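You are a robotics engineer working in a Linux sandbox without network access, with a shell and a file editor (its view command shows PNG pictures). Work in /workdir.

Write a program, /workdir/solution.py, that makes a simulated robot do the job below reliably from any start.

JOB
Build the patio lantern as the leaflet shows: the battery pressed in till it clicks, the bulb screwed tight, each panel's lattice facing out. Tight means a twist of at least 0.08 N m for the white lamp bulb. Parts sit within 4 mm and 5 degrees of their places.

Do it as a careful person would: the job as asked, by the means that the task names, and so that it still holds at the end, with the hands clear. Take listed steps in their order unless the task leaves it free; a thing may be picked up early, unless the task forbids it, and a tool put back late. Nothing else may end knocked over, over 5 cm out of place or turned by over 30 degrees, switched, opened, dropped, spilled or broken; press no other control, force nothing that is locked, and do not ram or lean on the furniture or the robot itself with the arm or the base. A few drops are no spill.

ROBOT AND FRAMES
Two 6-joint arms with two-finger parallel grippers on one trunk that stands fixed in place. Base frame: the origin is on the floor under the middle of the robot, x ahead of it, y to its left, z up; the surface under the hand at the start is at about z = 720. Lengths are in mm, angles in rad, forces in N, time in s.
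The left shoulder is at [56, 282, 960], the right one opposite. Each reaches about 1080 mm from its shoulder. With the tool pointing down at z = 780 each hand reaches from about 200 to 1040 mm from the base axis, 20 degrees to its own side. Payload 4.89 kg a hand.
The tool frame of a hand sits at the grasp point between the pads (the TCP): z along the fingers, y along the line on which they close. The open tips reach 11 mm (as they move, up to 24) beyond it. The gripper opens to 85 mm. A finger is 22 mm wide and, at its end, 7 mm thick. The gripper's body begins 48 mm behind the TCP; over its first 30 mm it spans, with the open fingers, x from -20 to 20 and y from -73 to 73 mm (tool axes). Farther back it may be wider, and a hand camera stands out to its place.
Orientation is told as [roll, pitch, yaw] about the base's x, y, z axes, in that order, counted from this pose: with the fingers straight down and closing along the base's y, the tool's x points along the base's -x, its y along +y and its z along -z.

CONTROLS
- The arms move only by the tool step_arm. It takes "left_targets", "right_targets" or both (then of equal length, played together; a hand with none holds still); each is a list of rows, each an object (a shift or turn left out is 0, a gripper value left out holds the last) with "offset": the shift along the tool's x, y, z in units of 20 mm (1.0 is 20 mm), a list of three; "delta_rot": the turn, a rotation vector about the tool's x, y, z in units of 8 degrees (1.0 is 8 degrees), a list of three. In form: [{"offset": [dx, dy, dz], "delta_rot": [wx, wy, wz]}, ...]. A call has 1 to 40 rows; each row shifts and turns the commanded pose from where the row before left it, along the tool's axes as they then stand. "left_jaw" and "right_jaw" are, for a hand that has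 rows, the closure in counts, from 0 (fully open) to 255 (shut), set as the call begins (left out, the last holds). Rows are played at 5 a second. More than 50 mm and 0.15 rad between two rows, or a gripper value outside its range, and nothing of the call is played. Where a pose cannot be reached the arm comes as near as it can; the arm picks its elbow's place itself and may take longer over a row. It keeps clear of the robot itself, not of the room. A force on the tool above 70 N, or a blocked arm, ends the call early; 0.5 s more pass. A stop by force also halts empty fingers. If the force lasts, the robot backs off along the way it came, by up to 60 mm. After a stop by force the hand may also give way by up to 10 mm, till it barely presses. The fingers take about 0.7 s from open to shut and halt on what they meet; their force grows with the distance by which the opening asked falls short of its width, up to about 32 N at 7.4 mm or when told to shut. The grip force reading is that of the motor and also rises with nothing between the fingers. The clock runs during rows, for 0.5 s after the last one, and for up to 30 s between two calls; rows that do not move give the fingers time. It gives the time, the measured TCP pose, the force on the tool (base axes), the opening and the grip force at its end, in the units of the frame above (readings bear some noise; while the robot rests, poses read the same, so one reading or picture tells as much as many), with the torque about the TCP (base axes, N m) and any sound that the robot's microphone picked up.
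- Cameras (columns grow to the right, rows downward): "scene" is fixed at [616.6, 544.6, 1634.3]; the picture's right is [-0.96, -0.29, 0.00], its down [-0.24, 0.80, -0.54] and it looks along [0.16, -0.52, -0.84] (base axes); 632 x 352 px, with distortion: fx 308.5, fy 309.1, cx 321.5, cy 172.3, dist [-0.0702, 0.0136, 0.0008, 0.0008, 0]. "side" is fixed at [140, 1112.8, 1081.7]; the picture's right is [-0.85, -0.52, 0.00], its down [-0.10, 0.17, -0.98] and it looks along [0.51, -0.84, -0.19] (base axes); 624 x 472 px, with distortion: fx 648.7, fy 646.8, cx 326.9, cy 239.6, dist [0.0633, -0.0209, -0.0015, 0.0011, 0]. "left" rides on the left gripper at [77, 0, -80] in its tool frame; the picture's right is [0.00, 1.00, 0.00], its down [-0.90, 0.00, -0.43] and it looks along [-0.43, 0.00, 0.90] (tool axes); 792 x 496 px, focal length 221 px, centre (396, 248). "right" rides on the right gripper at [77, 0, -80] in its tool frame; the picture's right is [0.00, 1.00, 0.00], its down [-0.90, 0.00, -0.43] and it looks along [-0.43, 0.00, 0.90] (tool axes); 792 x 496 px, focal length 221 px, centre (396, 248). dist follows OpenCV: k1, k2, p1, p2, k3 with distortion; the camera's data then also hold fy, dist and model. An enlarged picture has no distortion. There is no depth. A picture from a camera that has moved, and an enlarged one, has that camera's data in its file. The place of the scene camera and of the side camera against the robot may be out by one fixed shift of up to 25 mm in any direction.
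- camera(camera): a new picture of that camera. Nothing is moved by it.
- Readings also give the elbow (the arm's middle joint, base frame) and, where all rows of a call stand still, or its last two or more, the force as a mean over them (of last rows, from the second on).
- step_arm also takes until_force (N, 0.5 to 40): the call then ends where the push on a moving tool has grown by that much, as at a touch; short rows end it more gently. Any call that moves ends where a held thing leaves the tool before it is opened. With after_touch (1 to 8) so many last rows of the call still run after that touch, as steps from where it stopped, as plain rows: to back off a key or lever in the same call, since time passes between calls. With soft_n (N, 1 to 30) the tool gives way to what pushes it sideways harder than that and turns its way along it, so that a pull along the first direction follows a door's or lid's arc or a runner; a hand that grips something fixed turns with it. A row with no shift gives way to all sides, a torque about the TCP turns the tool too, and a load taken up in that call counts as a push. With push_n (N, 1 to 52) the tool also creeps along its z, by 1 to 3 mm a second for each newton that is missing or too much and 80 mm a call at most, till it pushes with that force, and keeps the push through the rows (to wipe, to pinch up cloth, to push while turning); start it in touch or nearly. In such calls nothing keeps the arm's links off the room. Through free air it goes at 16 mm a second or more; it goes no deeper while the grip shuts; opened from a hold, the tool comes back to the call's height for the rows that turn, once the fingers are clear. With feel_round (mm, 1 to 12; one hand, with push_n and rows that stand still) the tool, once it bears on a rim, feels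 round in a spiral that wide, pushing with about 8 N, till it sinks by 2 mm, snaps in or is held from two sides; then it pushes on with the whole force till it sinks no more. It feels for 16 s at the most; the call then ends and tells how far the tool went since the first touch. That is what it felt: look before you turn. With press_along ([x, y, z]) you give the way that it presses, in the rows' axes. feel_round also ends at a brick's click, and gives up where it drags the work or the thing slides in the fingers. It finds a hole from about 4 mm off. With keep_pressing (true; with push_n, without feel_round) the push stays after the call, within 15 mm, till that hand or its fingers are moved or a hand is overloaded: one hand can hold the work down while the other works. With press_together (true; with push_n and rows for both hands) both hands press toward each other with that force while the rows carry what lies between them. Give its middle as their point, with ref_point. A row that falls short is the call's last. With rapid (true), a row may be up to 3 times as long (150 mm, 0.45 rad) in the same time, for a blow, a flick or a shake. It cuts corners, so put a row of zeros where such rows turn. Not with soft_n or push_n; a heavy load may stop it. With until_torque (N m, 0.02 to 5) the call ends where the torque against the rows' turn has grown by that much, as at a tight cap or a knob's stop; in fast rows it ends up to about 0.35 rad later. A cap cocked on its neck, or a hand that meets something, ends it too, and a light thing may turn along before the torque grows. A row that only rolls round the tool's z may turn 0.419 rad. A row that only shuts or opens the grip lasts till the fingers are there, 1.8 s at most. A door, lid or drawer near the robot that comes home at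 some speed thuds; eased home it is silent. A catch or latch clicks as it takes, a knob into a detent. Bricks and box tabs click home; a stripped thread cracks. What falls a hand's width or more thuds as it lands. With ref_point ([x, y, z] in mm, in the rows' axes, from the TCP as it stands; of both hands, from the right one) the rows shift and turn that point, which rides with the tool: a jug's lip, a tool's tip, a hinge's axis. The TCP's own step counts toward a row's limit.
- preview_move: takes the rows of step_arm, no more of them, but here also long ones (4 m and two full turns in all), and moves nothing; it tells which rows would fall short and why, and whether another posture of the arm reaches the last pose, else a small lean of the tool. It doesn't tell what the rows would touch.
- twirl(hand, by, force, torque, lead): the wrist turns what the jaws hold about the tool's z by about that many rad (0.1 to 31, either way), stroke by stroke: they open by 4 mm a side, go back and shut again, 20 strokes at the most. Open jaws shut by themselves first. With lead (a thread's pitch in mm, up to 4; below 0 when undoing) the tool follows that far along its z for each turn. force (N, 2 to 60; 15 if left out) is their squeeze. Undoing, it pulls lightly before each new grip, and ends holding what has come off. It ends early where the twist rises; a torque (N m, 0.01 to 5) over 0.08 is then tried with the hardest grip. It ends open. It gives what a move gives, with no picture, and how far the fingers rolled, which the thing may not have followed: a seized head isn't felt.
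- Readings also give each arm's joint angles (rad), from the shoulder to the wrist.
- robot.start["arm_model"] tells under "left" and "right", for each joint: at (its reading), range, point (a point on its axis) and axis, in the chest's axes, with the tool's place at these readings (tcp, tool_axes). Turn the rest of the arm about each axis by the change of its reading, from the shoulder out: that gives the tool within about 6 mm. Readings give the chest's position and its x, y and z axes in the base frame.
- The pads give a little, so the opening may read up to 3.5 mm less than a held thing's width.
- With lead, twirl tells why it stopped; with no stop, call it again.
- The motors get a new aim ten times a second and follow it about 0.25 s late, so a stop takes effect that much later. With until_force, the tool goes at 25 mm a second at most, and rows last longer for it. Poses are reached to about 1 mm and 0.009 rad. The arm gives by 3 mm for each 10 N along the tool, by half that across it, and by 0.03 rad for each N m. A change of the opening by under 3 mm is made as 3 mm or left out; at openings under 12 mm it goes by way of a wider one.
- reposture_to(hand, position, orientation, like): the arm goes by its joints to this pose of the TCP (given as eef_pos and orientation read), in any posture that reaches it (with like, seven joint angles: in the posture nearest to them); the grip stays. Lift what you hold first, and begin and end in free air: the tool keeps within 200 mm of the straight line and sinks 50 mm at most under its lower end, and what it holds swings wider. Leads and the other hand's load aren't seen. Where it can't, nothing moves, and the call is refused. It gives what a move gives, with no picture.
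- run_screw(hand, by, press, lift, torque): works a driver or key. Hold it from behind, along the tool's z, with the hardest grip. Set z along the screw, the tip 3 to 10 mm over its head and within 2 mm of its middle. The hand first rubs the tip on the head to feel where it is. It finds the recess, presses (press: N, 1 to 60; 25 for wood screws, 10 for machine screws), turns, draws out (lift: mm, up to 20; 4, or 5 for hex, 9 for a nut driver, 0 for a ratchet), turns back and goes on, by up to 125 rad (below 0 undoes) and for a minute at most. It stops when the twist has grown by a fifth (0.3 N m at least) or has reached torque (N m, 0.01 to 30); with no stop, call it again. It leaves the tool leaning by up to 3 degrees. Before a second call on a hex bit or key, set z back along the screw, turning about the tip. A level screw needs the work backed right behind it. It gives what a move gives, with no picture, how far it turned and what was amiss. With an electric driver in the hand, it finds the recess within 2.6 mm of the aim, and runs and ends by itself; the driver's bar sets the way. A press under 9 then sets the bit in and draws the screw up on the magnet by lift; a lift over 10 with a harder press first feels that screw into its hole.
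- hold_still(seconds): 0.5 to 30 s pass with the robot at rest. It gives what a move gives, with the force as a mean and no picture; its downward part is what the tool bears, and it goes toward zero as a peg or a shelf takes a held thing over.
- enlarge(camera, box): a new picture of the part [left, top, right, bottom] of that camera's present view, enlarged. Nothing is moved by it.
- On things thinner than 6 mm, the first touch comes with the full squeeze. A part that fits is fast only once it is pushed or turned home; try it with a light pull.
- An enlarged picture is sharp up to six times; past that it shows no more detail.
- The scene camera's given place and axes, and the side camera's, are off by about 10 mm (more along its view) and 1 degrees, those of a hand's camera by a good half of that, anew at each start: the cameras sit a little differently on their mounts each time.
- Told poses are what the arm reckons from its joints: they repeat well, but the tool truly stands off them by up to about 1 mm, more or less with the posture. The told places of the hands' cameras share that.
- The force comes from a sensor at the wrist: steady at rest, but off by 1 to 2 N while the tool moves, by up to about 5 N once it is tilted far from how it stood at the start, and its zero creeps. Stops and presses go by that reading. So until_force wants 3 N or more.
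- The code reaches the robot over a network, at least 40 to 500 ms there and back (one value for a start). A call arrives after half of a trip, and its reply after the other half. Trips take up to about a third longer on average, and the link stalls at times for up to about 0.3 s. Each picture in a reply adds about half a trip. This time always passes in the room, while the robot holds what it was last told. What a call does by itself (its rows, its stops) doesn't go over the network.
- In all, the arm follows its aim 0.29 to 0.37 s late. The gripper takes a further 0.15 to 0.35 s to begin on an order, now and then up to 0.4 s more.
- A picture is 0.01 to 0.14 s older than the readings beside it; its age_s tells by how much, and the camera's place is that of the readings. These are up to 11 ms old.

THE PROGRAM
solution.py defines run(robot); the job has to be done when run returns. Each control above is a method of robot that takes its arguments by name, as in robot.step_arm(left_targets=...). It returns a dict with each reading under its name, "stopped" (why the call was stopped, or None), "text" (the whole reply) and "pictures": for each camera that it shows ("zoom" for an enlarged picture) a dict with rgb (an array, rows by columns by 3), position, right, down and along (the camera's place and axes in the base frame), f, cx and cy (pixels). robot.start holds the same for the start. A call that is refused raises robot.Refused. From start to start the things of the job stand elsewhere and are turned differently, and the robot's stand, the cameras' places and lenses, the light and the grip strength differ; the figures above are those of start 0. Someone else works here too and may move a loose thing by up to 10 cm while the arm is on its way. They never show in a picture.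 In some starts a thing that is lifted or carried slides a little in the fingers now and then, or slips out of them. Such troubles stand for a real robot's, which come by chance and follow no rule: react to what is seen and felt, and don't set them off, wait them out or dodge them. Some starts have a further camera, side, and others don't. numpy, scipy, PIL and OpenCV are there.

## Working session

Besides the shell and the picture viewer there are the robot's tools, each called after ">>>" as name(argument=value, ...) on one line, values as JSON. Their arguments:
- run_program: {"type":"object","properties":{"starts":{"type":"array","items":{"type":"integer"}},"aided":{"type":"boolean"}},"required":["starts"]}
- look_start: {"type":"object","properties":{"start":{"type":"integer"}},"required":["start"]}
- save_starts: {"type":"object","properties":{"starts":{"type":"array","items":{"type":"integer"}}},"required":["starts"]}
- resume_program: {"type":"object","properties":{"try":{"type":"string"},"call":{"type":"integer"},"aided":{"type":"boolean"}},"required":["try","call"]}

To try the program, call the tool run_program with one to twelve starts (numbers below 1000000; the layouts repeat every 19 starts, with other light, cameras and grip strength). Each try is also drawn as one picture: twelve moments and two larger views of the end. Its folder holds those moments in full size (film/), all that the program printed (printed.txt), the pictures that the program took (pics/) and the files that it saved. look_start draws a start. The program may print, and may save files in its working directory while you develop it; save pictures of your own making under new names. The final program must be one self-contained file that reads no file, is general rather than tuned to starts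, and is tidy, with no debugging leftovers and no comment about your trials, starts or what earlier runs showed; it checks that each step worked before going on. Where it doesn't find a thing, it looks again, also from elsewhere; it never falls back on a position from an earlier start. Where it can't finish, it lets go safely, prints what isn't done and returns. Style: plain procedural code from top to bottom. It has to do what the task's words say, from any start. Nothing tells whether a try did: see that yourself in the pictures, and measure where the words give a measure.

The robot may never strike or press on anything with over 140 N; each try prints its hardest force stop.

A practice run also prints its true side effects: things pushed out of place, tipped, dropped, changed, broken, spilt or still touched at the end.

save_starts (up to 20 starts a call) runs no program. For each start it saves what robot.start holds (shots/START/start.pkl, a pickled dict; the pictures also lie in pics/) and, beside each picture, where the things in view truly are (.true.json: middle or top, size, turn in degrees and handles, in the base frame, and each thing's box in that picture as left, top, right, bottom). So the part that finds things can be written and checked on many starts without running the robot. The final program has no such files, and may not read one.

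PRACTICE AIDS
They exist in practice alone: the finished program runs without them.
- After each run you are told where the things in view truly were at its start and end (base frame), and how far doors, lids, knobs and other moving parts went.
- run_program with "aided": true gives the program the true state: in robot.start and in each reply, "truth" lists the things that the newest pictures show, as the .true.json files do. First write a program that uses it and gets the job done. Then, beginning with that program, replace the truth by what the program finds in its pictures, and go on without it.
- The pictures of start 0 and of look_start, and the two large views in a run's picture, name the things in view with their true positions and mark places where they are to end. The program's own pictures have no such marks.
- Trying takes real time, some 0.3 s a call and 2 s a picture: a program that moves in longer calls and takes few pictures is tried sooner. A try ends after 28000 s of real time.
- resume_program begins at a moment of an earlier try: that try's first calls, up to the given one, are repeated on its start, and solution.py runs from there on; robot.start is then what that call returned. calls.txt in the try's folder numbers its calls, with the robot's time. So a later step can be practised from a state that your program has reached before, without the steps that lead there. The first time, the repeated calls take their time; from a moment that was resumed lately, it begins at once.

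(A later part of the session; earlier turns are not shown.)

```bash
""","""    spots = spots[gaps(spots, [other for other in cell.things if other.on != 'lost']) > 8] - (0, 0, height)
    return spots[inside_table(cell, spots) > 0]
""","""    return spots[gaps(spots, besides(cell, thing)) > 8] - (0, 0, height)
""","""            merits = scores(view, edges, turns, spots, 3) / len(edges)
""","""            merits = scores(view, edges, combined(turns, spots), 3).reshape(len(turns), -1) / len(edges)
""","unhidden(cell, view.pose[:3, 3], points)","unhidden(cell, view, points)",
"[0] - SOLIDS[thing.kind][0][0]","[0] - centre_of(thing.kind)","def face_shown(cell, view, thing, across, heights):","def face_shown(view, thing, across, levels):","[1][1]], heights))","[1][1]], levels))","face_shown(cell, view, panel","face_shown(view, panel",
"""        nudge(cell, views[:1], host, frame(), [frame()], grid(steps(4, 1), steps(4, 1), [0]))
        views[1].pose = inv(best_move(cell, views[1:], host, views[1].pose, [frame()], grid(steps(5, 1), steps(5, 1), [0]))) @ views[1].pose
    nudge(cell, views, thing, frame(pivot[:3, 3]), [frame()], grid(steps(3, 1), steps(3, 1), rises), 1.0)
""","""        sideways = grid(steps(5, 1), steps(5, 1), [0])
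        nudge(cell, views[:1], host, frame(), [frame()], sideways)
        slip = best_move(cell, views[1:], host, frame(), [frame()], sideways @ views[1].pose[:3, :3].T)
        views[1].pose = inv(slip) @ views[1].pose
    nudge(cell, views, thing, pivot, turns, shifts, 1.0)
""","pivot, doubt, rises):","pivot, doubt, turns, shifts):",
"""    merits = look_with_both(cell, hand, thing, host, tool, (2, 0.8, 2, 0.6, 2.5, 1), np.arange(-14, 8))
""","""    turns, shifts = [frame(y=turn) for turn in steps(6, 1.5)], grid(steps(3, 1), steps(3, 1), np.arange(-14, 8))
    merits = look_with_both(cell, hand, thing, host, tool, (2, 0.8, 2, 0.6, 2.5, 1), turns, shifts)
""","        lose(cell, host)\n","        host.on = 'lost'\n","    lose(cell, missing)\n","    missing.on = 'lost'\n","    lose(cell, base)\n","    base.on = 'lost'\n")
cut('p3b_looking','def read_label','def man_lookout','''def label_vote(view, battery):
    """Positive if a view shows the battery's large lettering toward its noted top, negative if toward its foot."""
    levels = np.r_[np.arange(5, 12), np.arange(25, 32)]
    side, points = face_shown(view, battery, steps(24, 0.5), levels)
    if not side:
        return 0
    rows = colours_at(view, points)[:, 0].reshape(-1, len(levels))
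    lower, upper = cv2.GaussianBlur(rows, (1, 0), 0, sigmaY=1.5).std(0).reshape(2, -1).mean(1)
    return upper - lower


def tell_sides(cell, views, thing):
    """Settles what the edges leave open: a battery's top, and a panel's lattice side."""
    if thing.kind == 'battery' and sum(label_vote(view, thing) for view in views) < 0:
        thing.pose = upended(thing)
    for panel in [thing] + riders(cell, thing):
        if panel.kind == 'panel' and sum(lattice_vote(cell, view, panel) for view in views) < 0:
            panel.pose = panel.pose @ frame(z=180)


def search(cell, views, thing):
    """Looks for a lost thing all over the table, and takes a close-up to bear it out."""
    last, ranked = thing.pose, []
    found = [(view, *entry) for view in views for entry in candidates(cell, view, thing)]
    thing.on = None
    for view, merit, pose in found:
        relocate(cell, thing, pose)
        ranked.append((merit + right_way_round(cell, view, thing), view.hand, thing.pose))
    for _, hand, pose in sorted(ranked, key=lambda entry: -entry[0])[:2]:
        relocate(cell, thing, pose)
        view = close_up(cell, hand, [thing], 20)
        if right_way_round(cell, view, thing) > FAIR:
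            tell_sides(cell, [view] + views, thing)
            return
    thing.on = 'lost'
    relocate(cell, thing, last)


def turns_about(vectors):
    """Poses for a stack of rotation vectors in degrees."""
    poses = np.tile(np.eye(4), (len(vectors), 1, 1))
    poses[:, :3, :3] = Rotation.from_rotvec(np.radians(vectors)).as_matrix()
    return poses


def tumbles(kind, dice, count):
    """Ways in which a fallen part may be turned about its middle: flat on a side, or tipped up from there."""
    sides = np.array([shifted(attitude, -attitude[:3, 3]) for attitude, _ in RESTING[kind]])
    spin = np.where(dice.random(count) < 0.7, 90 * dice.integers(0, 4, count), dice.uniform(0, 360, count))
    tip = np.where(dice.random(count) < 0.3, 0, np.minimum(abs(dice.normal(0, 42, count)), 90))
    turns = [turns_about(np.outer(angles, axis)) for angles, axis in ((dice.uniform(0, 360, count), UP), (tip, (1, 0, 0)), (spin, UP))]
    return turns[0] @ turns[1] @ turns[2] @ sides[dice.integers(0, len(sides), count)]


def fallen_poses(cell, views, thing, spot):
    """The poses, resting on whatever is there round a spot, in which a part best suits the views."""
    dice, centre, ticks = np.random.default_rng(thing.tries), centre_of(thing.kind), steps(360, 3)
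    ground = heights(cell, spot + grid(ticks, ticks, [0]), besides(cell, thing)).reshape(len(ticks), -1)
    corners = outline(thing.kind) - centre
    edges = edges_of(SimpleNamespace(kind=thing.kind, pose=frame(-centre)), np.array([0, 2000.0, 0]))
    edges = edges[dice.permutation(len(edges))[:48]]

    def best(poses, blur, count):
        for part in np.array_split(poses, len(poses) // 5000 + 1):
            points = placed(part, corners)
            cells = np.clip(np.rint((points[..., :2] - spot[:2] - ticks[0]) / 3).astype(int), 0, len(ticks) - 1)
            part[:, 2, 3] += (ground[cells[..., 0], cells[..., 1]] - points[..., 2]).max(1)
        merits = sum(scores(view, edges, poses.reshape(-1, 4, 4), blur) for view in views)
        return poses.reshape(count, -1, 4, 4)[np.arange(count), merits.reshape(count, -1).argmax(1)], merits.reshape(count, -1).max(1)

    poses = shifted(tumbles(thing.kind, dice, 400000), spot + dice.normal(0, 85, (400000, 3)) * (1, 1, 0))
    poses, merits = best(poses, 5, len(poses))
    for count, tries, blur in ((3000, 12, 5), (1500, 24, 4), (700, 40, 3), (300, 80, 2), (150, 150, 1.5), (80, 200, 1)):
        poses = np.repeat(poses[np.argsort(-merits)[:count]], tries, 0)
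        jolts = dice.normal(0, blur, (len(poses), 6)) * (np.arange(len(poses)) % tries > 0)[:, None]
        poses, merits = best(shifted(poses @ turns_about(1.2 * jolts[:, 3:]), jolts[:, :3]), blur, count)
    kept = []
    for pose in poses[np.argsort(-merits)]:
        if all(norm(pose[:3, 3] - other[:3, 3]) > 6 for other in kept):
            kept.append(pose)
    return [pose @ frame(-centre) for pose in kept[:10]]


def niches(cell, thing):
    """The free seats and holder slots into which a part may have dropped."""
    hosts = [(the(cell, 'base'), SEATS[thing.kind])]
    if thing.kind in STORED:
        slots = STORED[thing.kind]
        hosts.append((the(cell, thing.kind + ' holder'), slots + [frame(z=180) @ slot for slot in slots]))
    return [host.pose @ seat for host, seats in hosts for seat in free_seats(cell, thing, host, seats)]


def look_round(cell, thing):
    """Looks for a lost part from several sides, all round the place where it was last."""
    hand, last, spot = cell.hand, thing.pose, middle_of(thing) * (1, 1, 0) + (TABLE + 50) * UP
    take_hand(cell, hand)
    views = []
    for yaw, lean, height in ((-70, 25, 1020), (0, 28, 1020), (70, 25, 1020), (0, -5, 1060)):
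        tool = vantage(cell, hand, spot, yaw * SIDE[hand], lean, height)
        if tool is not None:
            travel(cell, hand, tool)
            views.append(picture_of(cell, hand, spot[None], 220))
    fits, poses = [(0, last)], niches(cell, thing) + fallen_poses(cell, views, thing, spot) if views else []
    thing.on = None
    for thing.pose in poses:
        for thing.pose in [thing.pose] + [upended(thing)] * (thing.kind == 'bulb'):
            refine(cell, views, [(thing, frame(middle_of(thing)), (3, 3, 3, 3, 3, 3))])
            hits, count = edges_met(cell, views, thing)
            fits.append((hits - FAIR * count - 10, thing.pose))
    merit, thing.pose = max(fits, key=lambda fit: fit[0])
    if merit <= 0:
        thing.on = 'lost'
        return
    # A part that toppled has its foot toward the place where it came down.
    toppled = norm(thing.pose[:2, 3] - last[:2, 3]) > norm(upended(thing)[:2, 3] - last[:2, 3])
    if thing.kind in STORED and (thing.pose[2, 2] < 0 if abs(thing.pose[2, 2]) > 0.6 else toppled):
        thing.pose = upended(thing)
    tell_sides(cell, views + [close_up(cell, hand, [thing])], thing)


''')
cut('p3b_looking','def find(cell','def vantage','''def find(cell, things, hands=tuple(SIDE)):
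    """Looks round where a part was last, and then over the table from one lookout after the other."""
    for thing in things:
        if thing.kind in SEATS and thing.pose[2, 3] > 0:
            look_round(cell, thing)
    for lookout in LOOKOUTS:
        missing = [thing for thing in things if thing.on == 'lost']
        if missing:
            man_lookout(cell, lookout)
            field = grid((460, 1000), (-180, 560), (TABLE, TABLE + 160))
            views = [picture_of(cell, hand, field * (1, SIDE[hand], 1)) for hand in hands]
            for thing in missing:
                search(cell, views, thing)
    missing = [thing.kind for thing in things if thing.on == 'lost']
    if missing:
        raise Setback(f'the {" and the ".join(missing)} cannot be seen anywhere')


''')
cut('p3b_looking','def survey(cell','def look_at(','''def survey(cell):
    """Finds the table and everything on it, but for parts that were lost on the way to their seats."""
    for hand in SIDE:
        if hand not in cell.calibrated:
            if not cell.wood:
                map_table(cell)
            calibrate(cell, hand)
            if len(cell.calibrated) == 2:
                map_table(cell)
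    find(cell, [thing for thing in cell.things if thing.on == 'lost' and not thing.tries])


''')
sub('p3b_looking',"def look_at(cell, hand, thing, swing=6):","def look_at(cell, hand, thing, reach=12, swing=6):","missing, 12, swing)","missing, reach, swing)")
E
python3 - <<'E'
exec(open('/workdir/dev/sub.py').read())
cut('p4_steps','def make_grip','def by_the_tips','''def make_grip(pose, width, cost, spare=24, back=UP):
    """A way to hold a thing, in its own frame.

    The open hand comes from the direction 'back' to the pose 'entry', shuts, goes to the pose 'shut', and then
    has the thing at 'pose'. The three differ only where the hand has to tip the thing up.
    """
    return SimpleNamespace(pose=pose, entry=pose, shut=pose, back=back, width=width, cost=cost, opening=min(width + spare, 84))


''')
cut('p4_steps','def side_grips','def strain','''def side_grips(thing, leans, turns):
    """Ways to take a lying thing from above; without a turn, a positive lean points the fingers toward its foot."""
    axes, half = thing.pose[:3, :3], np.array(SOLIDS[thing.kind][0][1])
    axis = axes[:, 2] if abs(axes[2, 2]) < 0.95 else axes[:, 1]
    deepest = min(15, half @ abs(nearest_axis(thing, UP) @ axes) - 2.5)
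    grips = []
    for turn, lean, along, sink in grid(turns, leans, (0, 28, 55, -28) if thing.kind == 'post' else (0,), (deepest, 3)):
        yaw = np.degrees(np.arctan2(axis[1], axis[0])) + 180 + turn
        across = frame(z=yaw)[:3, 1]
        closing = across if thing.kind == 'bulb' else nearest_axis(thing, across)
        width = 2 * half[np.argmax(abs(closing @ axes))]
        slope = np.degrees(np.arcsin(axis[2])) * np.cos(np.radians(turn))
        tool = squared(frame(middle_of(thing) + along * axis, y=slope, z=yaw), across, closing) @ by_the_tips(-sink * UP, 0, lean, width)
        cost = abs(lean - leans[0]) + 40 * (width > 65) + 0.2 * abs(along) + 2 * (deepest - sink)
        if width < 76:
            grips.append(make_grip(inv(thing.pose) @ tool, width, cost, back=axes[2]))
    return grips


def face_grips(panel):
    """Ways to take a fallen panel by its faces, at an edge of its upper half that stands free."""
    half, grips = np.array(SOLIDS['panel'][0][1]), []
    for slant, aside, yaw in grid(steps(90, 22.5), (0, 30, -30), (0, 180)):
        sideways, _, back = frame(y=slant)[:3, :3].T
        to_edge = min((half[k] - aside * sideways[k] * np.sign(back[k])) / max(abs(back[k]), 1e-6) for k in (0, 2))
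        pose = frame(centre_of('panel') + aside * sideways + to_edge * back, y=slant) @ pointing((0, 0, 4), yaw)
        length = ((pose[:3, 3] - outline('panel')) @ back).max()
        for skew, spare in ((0, 24), (0, 10), (15, 24), (28, 24)):
            grip = make_grip(pose, 4.3, 0.1 * abs(slant) + 0.1 * abs(aside) + 0.5 * skew + 0.5 * (24 - spare), spare, back)
            grip.entry = pose @ frame((0, 0, 14), x=skew * np.sign((panel.pose @ pose)[2, 1])) @ frame((0, 0, -14))
            grip.shut = shifted(grip.entry, pose[:3, 3] - grip.entry[:3, 3] - length * (back + grip.entry[:3, 2]))
            if (panel.pose[2, :3] @ back > -0.1) and (not skew or abs(panel.pose[2, 1]) > 0.7):
                grips.append(grip)
    return grips


def approach(thing, grip, by):
    """The open hand's pose so far short of a grip."""
    return thing.pose @ shifted(grip.entry, by * grip.back)


def lifted(thing, tool, by):
    """The tool's pose drawn up the way that the thing comes off its place."""
    return shifted(tool, by * (thing.pose[:3, 2] if upright(thing) else UP))


''')
cut('p4_steps','def access','def landings','''def access(cell, hand, thing, grips):
    """The room that the open hand has at each of these grips, on the way there and on lifting."""
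    least = np.zeros(len(grips))
    for opening in {grip.opening for grip in grips}:
        some = [i for i, grip in enumerate(grips) if grip.opening == opening]
        tools = np.array([(approach(thing, grips[i], 0), approach(thing, grips[i], 50),
                           lifted(thing, thing.pose @ grips[i].shut, 50)) for i in some]).reshape(-1, 4, 4)
        gap = np.where(reachable(hand, tools), room(cell, hand, tools, opening, (thing,), other_arm=False), -100)
        own = (gaps(placed(tools[::3], HAND_BALLS[:, :3]), [thing]) - HAND_BALLS[:, 3]).min(1)
        least[some] = np.where(own > 0, gap.reshape(-1, 3).min(1), -100)
    return least


''')
cut('p4_steps','def plan_move','def carry','''def plan_move(cell, thing, grips, goal):
    """The hand and grip with which a thing is best taken to a goal, or None."""
    picks, choices = [], []
    for hand in SIDE:
        for grip, gap in zip(grips, access(cell, hand, thing, grips)):
            if gap > 4:
                above = lifted(thing, thing.pose @ grip.shut, 50)
                cost = grip.cost + strain(hand, above[None])[0] + max(20 - gap, 0) + 4 * (hand != cell.hand)
                picks.append((cost, hand, grip, above))
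    for cost, hand, grip, above in sorted(picks, key=lambda pick: pick[0]):
        if len(choices) < 60 and len(goal.poses):
            costs = cost + landings(cell, hand, thing, grip, goal)
            choices += [(costs[i], hand, grip, above, goal.poses[i]) for i in np.argsort(costs)[:3] if costs[i] < np.inf]
    for _, hand, grip, above, target in sorted(choices, key=lambda choice: choice[0])[:30]:
        end = raised(target @ grip.pose, goal.hover)
        if route(cell, hand, above, end, grip.width, load_of(thing.kind, grip.pose), (thing,), False):
            return hand, grip
    return None


def reach_for(cell, hand, thing, grip):
    """Brings the open hand up to a thing, looking till the thing is seen to lie right in front of it."""
    take_hand(cell, hand)
    travel(cell, hand, approach(thing, grip, 50), grip.opening)
    if thing.kind == 'panel' and thing.on is None and abs(thing.pose[2, :3] @ grip.back) < 0.8:
        return  # from the side, a panel shows too little of itself
    for _ in range(3):
        expected = thing.pose
        look_at(cell, hand, thing)
        go(cell, hand, approach(thing, grip, 35))
        if apart(expected, thing.pose)[0] < 2:
            return
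    raise Setback(f'the {thing.kind} does not keep still')


def close_on(cell, hand, thing, grip):
    set_jaws(cell, hand, 0)
    for _ in range(3):
        if apart(tool_pose(cell, hand), thing.pose @ grip.shut)[0] > 10:
            glide(cell, hand, thing.pose @ grip.shut, 4, rest=2)
    if abs(opening_of(cell, hand) - grip.width + 0.5) > 2.5:
        thing.on = 'lost'
        raise Setback(f'the fingers missed the {thing.kind}')
    thing.on, thing.width = hand, opening_of(cell, hand)
    thing.grip = grip.pose @ inv(thing.pose @ grip.shut) @ tool_pose(cell, hand)
    take_reading(cell, cell.reading)


def pick_up(cell, hand, thing, grip):
    reach_for(cell, hand, thing, grip)
    glide(cell, hand, approach(thing, grip, 0), 5, until_force=8)
    if apart(tool_pose(cell, hand), approach(thing, grip, 0))[0] > 3:
        glide(cell, hand, approach(thing, grip, 35), 8)
        thing.on = 'lost'
        raise Setback(f'the fingers met something on the way to the {thing.kind}')
    close_on(cell, hand, thing, grip)
    go(cell, hand, lifted(thing, cell.aim[hand], 50), 10)


''')
sub('p4_steps',"""    others = [other for other in cell.things if other is not thing and other.on not in ('lost', *SIDE)]
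    gap = gaps(spots, others + cell.reserved) - radius
""","""    gap = gaps(spots, [other for other in cell.things if other is not thing] + cell.reserved) - radius
""","norm(spots[:, :2] - (0, 0), axis=1)","norm(spots[:, :2], axis=1)")
cut('p4_steps','def attitude_of','def set_down','')
cut('p4_steps','def transfer','# ---------------------------------------------------------------- the base','''def transfer(cell, thing, grips, goal):
    """Moves a thing to a place on the table or in its holder, and tells whether there was a way to do it."""
    plan = plan_move(cell, thing, grips, goal)
    if plan:
        pick_up(cell, plan[0], thing, plan[1])
        (stow if goal.on else set_down)(cell, plan[0], thing, goal)
    return bool(plan)


def stand_up(cell, thing):
    """Stands a lying thing on its foot, first laying it down elsewhere if that can't be done from where it is."""
    for _ in range(3):
        grips = side_grips(thing, (30, 22), (0,))
        if thing.pose[2, 2] > -0.95 and transfer(cell, thing, grips, table_goal(cell, thing, frame(), 35)):
            return
        attitude = attitude_of(thing) if abs(thing.pose[2, 2]) < 0.7 else RESTING[thing.kind][0][0]
        goal = table_goal(cell, thing, attitude, footprint(thing))
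        handy = side_grips(SimpleNamespace(kind=thing.kind, pose=attitude), (30,), (0,))[0]
        tools = goal.poses @ handy.pose
        fine = [reachable(hand, tools, 0.2) & (room(cell, hand, tools, handy.opening, (thing,), other_arm=False) > 15) for hand in SIDE]
        goal.costs = np.where(np.any(fine, 0), goal.costs, np.inf)
        if not transfer(cell, thing, side_grips(thing, (0, 12, -12, 24, -24, 36, -36, -48), QUARTERS), goal):
            break
    raise Setback(f'the {thing.kind} could not be stood up')


def holder_goal(cell, thing):
    holder, slots = the(cell, thing.kind + ' holder'), STORED[thing.kind]
    seats = free_seats(cell, thing, holder, slots + [frame(z=180) @ slot for slot in slots])
    return seat_goal(thing.kind, holder, seats)


def stow(cell, hand, thing, goal):
    """Stands a held post or panel in its holder."""
    seat = insert(cell, hand, thing, goal)
    let_go(cell, hand, goal.on)
    thing.pose = goal.on.pose @ seat


def slides(cell, panel):
    """Where a fallen panel can be slid in a straight line, best first, each pose with whether it juts out there."""
    others, middle = besides(cell, panel), middle_of(panel)
    rim, flat = placed(panel.pose, outline('panel')), abs(panel.pose[2, 1]) > 0.997
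    reaches, footing = np.arange(12, 520, 4.0)[:, None], circle(18, 0, count=12)[:, :3]
    found = []
    for bearing in range(0, 360, 15):
        ways = reaches * frame(z=bearing)[:3, 0]
        clear = np.minimum.accumulate(gaps(rim + ways[:, None] + 6 * UP, others).min(1) > 2)
        under = heights(cell, (middle + footing + ways[:, None]).reshape(-1, 3), others).reshape(len(ways), -1)
        borne = np.minimum.accumulate((abs(under - middle[2]) < 6).all(1))
        if flat and 0 < borne.sum() < clear.sum():
            found.append((reaches[borne][-1, 0], shifted(panel.pose, ways[borne][-1]), True))
        for way in ways[clear][7::5]:
            pose = shifted(attitude_of(panel), (middle + way) * (1, 1, 0) + TABLE * UP)
            points = placed(pose, outline('panel'))
            gap = min(gaps(points, others).min(), inside_table(cell, points).min() + 20)
            blocked = gaps(points - reaches[::5, None] * (1, 0, 0), others).min() < 10
            if gap > 20:
                found.append((600 + 0.4 * norm(way) + 0.2 * pose[0, 3] - min(gap, 70) + 200 * blocked, pose, False))
    return [entry[1:] for entry in sorted(found, key=lambda entry: entry[0])]


def plan_slide(cell, panel, end):
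    """The hand, and its first and last pose, for sliding a panel to a pose under the finger tips; or None."""
    start, way = middle_of(panel), placed(end, centre_of('panel')[None])[0] - middle_of(panel)
    choices = []
    for hand in SIDE:
        for yaw in range(0, 360, 30):
            first = by_the_tips(start + 2 * UP, yaw, 0, 56)
            tools = np.vstack([raised(line(first, shifted(first, way * (1, 1, 0)), 20), 8), raised(first, 60)[None]])
            gap = room(cell, hand, tools, 56, (panel,), other_arm=False).min()
            if gap > 5 and reachable(hand, tools).all():
                crooked = 40 * abs(first[:3, 1] @ panel.pose[:3, 1]) + 5 * abs(first[:3, 1] @ way) / norm(way)
                choices.append((strain(hand, tools).max() + max(25 - gap, 0) + crooked, hand, first, shifted(first, way * (1, 1, 0))))
    return min(choices, key=lambda choice: choice[0])[1:] if choices else None


def slide(cell, panel, hand, first, last, end):
    """Slides a lying panel along under the tips of the spread fingers."""
    take_hand(cell, hand)
    travel(cell, hand, raised(first, 60), 56)
    look_at(cell, hand, panel)
    go(cell, hand, raised(first, 15), 10)
    panel.on = 'lost'
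    if glide(cell, hand, raised(first, -8), 2, until_force=4) or abs(tool_pose(cell, hand)[2, 3] - first[2, 3]) > 7:
        raise Setback('the fingers did not land on the panel')
    play(cell, hand, [STILL] * 3, push_n=7)
    glide(cell, hand, shifted(cell.aim[hand], last[:3, 3] - first[:3, 3]), 6, push_n=7)
    panel.pose = end
    go(cell, hand, raised(cell.aim[hand], 70), 12)
    panel.on = None
    look_at(cell, hand, panel, 30, 21)


def either_way_up(cell, panel, pose):
    """Notes a panel at a pose, or upended, so that it can be taken to its holder; tells whether it can."""
    panel.pose = pose
    for panel.pose in (pose, upended(panel)):
        if plan_move(cell, panel, face_grips(panel), holder_goal(cell, panel)):
            return True
    panel.pose = pose
    return False


def recover_panel(cell, panel):
    """Gets a fallen panel back into its holder, sliding it till an edge juts out that can be taken by its faces."""
    for _ in range(4):
        start = panel.pose
        if either_way_up(cell, panel, start):
            transfer(cell, panel, face_grips(panel), holder_goal(cell, panel))
            return
        for end, juts in slides(cell, panel) if abs(start[2, 1]) > 0.75 else []:
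            plan = plan_slide(cell, panel, end)
            promising = plan and (not juts or either_way_up(cell, panel, end))
            panel.pose = start
            if promising:
                slide(cell, panel, *plan, end)
                break
        else:
            break
    raise Setback('the panel cannot be got hold of')


''')
sub('p4_steps',"""        if thing.on is None and gaps(placed(thing.pose, outline(kind)), cell.reserved[1:]).min() < min(""","""        if thing.on is None and gaps(placed(thing.pose, outline(kind)), cell.reserved[1:]).min() < min(""")
cut('p4_steps','def seat_goal','def press_battery','''def seat_goal(kind, host, seats):
    poses = np.array([host.pose @ seat @ frame(z=turn) for seat in seats for turn in TURNS[kind]])
    return SimpleNamespace(poses=poses, costs=np.zeros(len(poses)), hover=depth_in(host, kind) + 22, on=host)


def depth_in(host, kind):
    """How far above its seat a part first meets what it goes into."""
    return DEPTH[kind] if host.kind == 'base' else 2 * centre_of(host.kind)[2] - STORED[kind][0][2, 3]


def line_up(cell, hand, thing, host, seat):
    """Holds a part square and close over its seat, going by the pictures."""
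    for _ in range(5):
        look_at_load(cell, hand, thing, host)
        wanted = raised(host.pose @ seat, depth_in(host, thing.kind) + 7)
        distance, angle = apart(thing.pose, wanted)
        if not glide(cell, hand, wanted @ inv(thing.pose) @ cell.aim[hand], 5, rest=1, until_force=5):
            go(cell, hand, raised(tool_pose(cell, hand), 15), 5)
        elif distance < 1.5 and angle < 0.8:
            return
    raise Setback(f'the {thing.kind} could not be lined up')


def standing_proud(thing, host, seat):
    """How far a part still has to go down."""
    return thing.pose[2, 3] - (host.pose @ seat)[2, 3]


def lower_in(cell, hand, thing, host, seat):
    """Lowers a part into its seat, feeling round if it lands on the rim, and tells whether it went in."""
    entry, short = depth_in(host, thing.kind), {'battery': 8, 'bulb': 6}.get(thing.kind, 1.5)
    glide(cell, hand, raised(cell.aim[hand], -min(18, entry + 7)), 2, until_force=4)
    if standing_proud(thing, host, seat) > entry - 3 and thing.kind != 'panel':
        play(cell, hand, [STILL] * 2, push_n=8, feel_round=4)
    if short < standing_proud(thing, host, seat) < entry - 3:
        glide(cell, hand, raised(cell.aim[hand], -3 - standing_proud(thing, host, seat)), 5, until_force=8)
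    if standing_proud(thing, host, seat) > short:
        look_at_load(cell, hand, thing, host)
    proud = standing_proud(thing, host, seat)
    if proud < short + 1 or (thing.kind == 'panel' and proud < entry / 2):
        return True
    go(cell, hand, raised(tool_pose(cell, hand), entry + 10 - proud), 5)
    return False


def insert(cell, hand, thing, goal):
    """Takes a held part to the best of a goal's seats and lowers it in; returns that seat."""
    host = goal.on
    if thing.kind == 'bulb':
        goal.costs = 30 * abs(joints_for(hand, goal.poses @ thing.grip)[:, 5] - 1.2 * SIDE[hand])
    seat = inv(host.pose) @ goal.poses[carry(cell, hand, thing, goal)]
    post_watcher(cell, host, goal.hover)
    for _ in range(3):
        line_up(cell, hand, thing, host, seat)
        if lower_in(cell, hand, thing, host, seat):
            return seat
    raise Setback(f'the {thing.kind} does not go in')


''')
cut('p4_steps','def confirm','def undone','''def confirm(cell, hand, thing, seat):
    """Sees that a part which was let go sits in its seat."""
    base = the(cell, 'base')
    thing.pose = base.pose @ seat
    doubt, rises = (0.4, 0.4, 2, 0.4, 0.4, 1), grid([0], [0], np.arange(-2, 16))
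    merit = look_with_both(cell, hand, thing, base, thing.pose, doubt, [frame()], rises)[0]
    if merit < FAIR or not take_as_fitted(cell, thing):
        thing.on = 'lost'
        raise Setback(f'the {thing.kind} does not sit right')


def take_as_fitted(cell, thing):
    """Notes a part as fitted if it sits fast in one of its seats, and tells whether it does."""
    base = the(cell, 'base')
    for seat in free_seats(cell, thing, base, SEATS[thing.kind]) if thing.fast else []:
        for turn in range(0, 360, 3) if thing.kind == 'bulb' else TURNS[thing.kind]:
            pose = base.pose @ seat @ frame(z=turn)
            distance, angle = apart(thing.pose, pose)
            if distance < 4 and abs(thing.pose[2, 3] - pose[2, 3]) < 3 and angle < 4:
                thing.on, thing.pose = base, pose
                return True
    return False


def install(cell, kind):
    """Takes the next part of a kind from wherever it is and fits it, the far seats first."""
    base = the(cell, 'base')
    thing = min((thing for thing in all_of(cell, kind) if thing.on is not base),
                key=lambda thing: (thing.on != cell.hand, thing.tries // 4, thing.on not in (None, 'lost'), abs(thing.pose[1, 3])))
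    thing.tries += 1
    if thing.on == 'lost':
        find(cell, [thing])
        if take_as_fitted(cell, thing):
            return
    seats = [max(free_seats(cell, thing, base, SEATS[kind]), key=lambda seat: (base.pose @ seat)[0, 3])]
    if thing.on != cell.hand or not can_land(cell, thing, seat_goal(kind, base, seats)):
        put_away(cell)
        plan = upright(thing) and plan_move(cell, thing, top_grips(kind), seat_goal(kind, base, seats))
        if not plan and kind != 'roof':
            (recover_panel if kind == 'panel' else stand_up)(cell, thing)
            plan = plan_move(cell, thing, top_grips(kind), seat_goal(kind, base, seats))
        if not plan:
            raise Setback(f'no hand can take the {kind} to its seat')
        pick_up(cell, plan[0], thing, plan[1])
    hand = cell.hand
    seat = insert(cell, hand, thing, seat_goal(kind, base, seats))
    if kind == 'battery':
        press_battery(cell, hand)
    elif kind == 'bulb':
        screw_bulb(cell, hand)
    thing.fast = True
    let_go(cell, hand)
    confirm(cell, hand, thing, seat)


def can_land(cell, thing, goal):
    """Whether a held part is held from above so that it can go straight to a goal."""
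    grip = make_grip(thing.grip, thing.width, 0)
    return thing.grip[2, 2] < -0.8 and np.isfinite(landings(cell, cell.hand, thing, grip, goal)).any()


# ---------------------------------------------------------------- the job

def put_away(cell):
    """Empties the working hand: a post or panel goes back into its holder if it can, anything else onto the table."""
    hand, thing = cell.hand, held_by(cell, cell.hand)
    if thing:
        grip = make_grip(thing.grip, thing.width, 0)
        attitudes = (frame(), attitude_of(thing))[thing.kind == 'panel':]
        goals = [holder_goal(cell, thing)] if thing.kind in STORED else []
        goals += [table_goal(cell, thing, attitude, footprint(thing)) for attitude in attitudes]
        for goal in goals:
            if len(goal.poses) and np.isfinite(landings(cell, hand, thing, grip, goal)).any():
                (stow if goal.on else set_down)(cell, hand, thing, goal)
                return
        raise Setback(f'there is no place to put the {thing.kind} down')


def get_clear(cell):
    """Draws the working hand up out of whatever it was at."""
    hand = cell.hand
    rebase(cell, hand)
    if not held_by(cell, hand) and cell.shut[hand]:
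        set_jaws(cell, hand, min(opening_of(cell, hand) + 20, 85))
    follow(cell, hand, thinned(ascent(hand, cell.aim[hand], cell.aim[hand][2, 3] + 30)), rest=1)


''')
sub('p2_motion',"""        options[hand + '_jaw'] = int(round(255 * (1 - opening / 85)))
""","""        options[hand + '_jaw'], cell.shut[hand] = int(round(255 * (1 - opening / 85))), opening == 0
""")
sub('p4_steps',"aim={}, table=None,\n                           wood={},","aim={},\n                           shut={hand: False for hand in SIDE}, table=np.array([[0, 0, -1000.0]]), wood={},\n                          ",
"look_at(cell, hand, base, 24)","look_at(cell, hand, base, 18, 24)",
"while undone(cell) and setbacks < 6:","while undone(cell) and setbacks < 10:",
"except Setback as trouble:","except (Setback, robot.Refused) as trouble:",
"- 5 * pull","- 15 * pull",
"""    if not well_placed(cell, base.pose, 0.06, 28):
        raise Setback('the base did not come along all the way')
""","",
"""    cell.reserved = []
    drag_base(cell, base, site)
""","""    cell.reserved = []
    for _ in range(5):
        way = line(base.pose, site, 110)
        drag_base(cell, base, way[int(np.ceil((len(way) - 1) * min(1, 110 / max(apart(base.pose, site)[0], 1))))])
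        if well_placed(cell, base.pose, 0.06, 28):
            return
        site = choose_site(cell, base)
    raise Setback('the base did not come along all the way')
""")
E
./build.sh final; python3 -m pyflakes solution.py 2>&1 | head
```

```text
python3.13: No module named pyflakes
```

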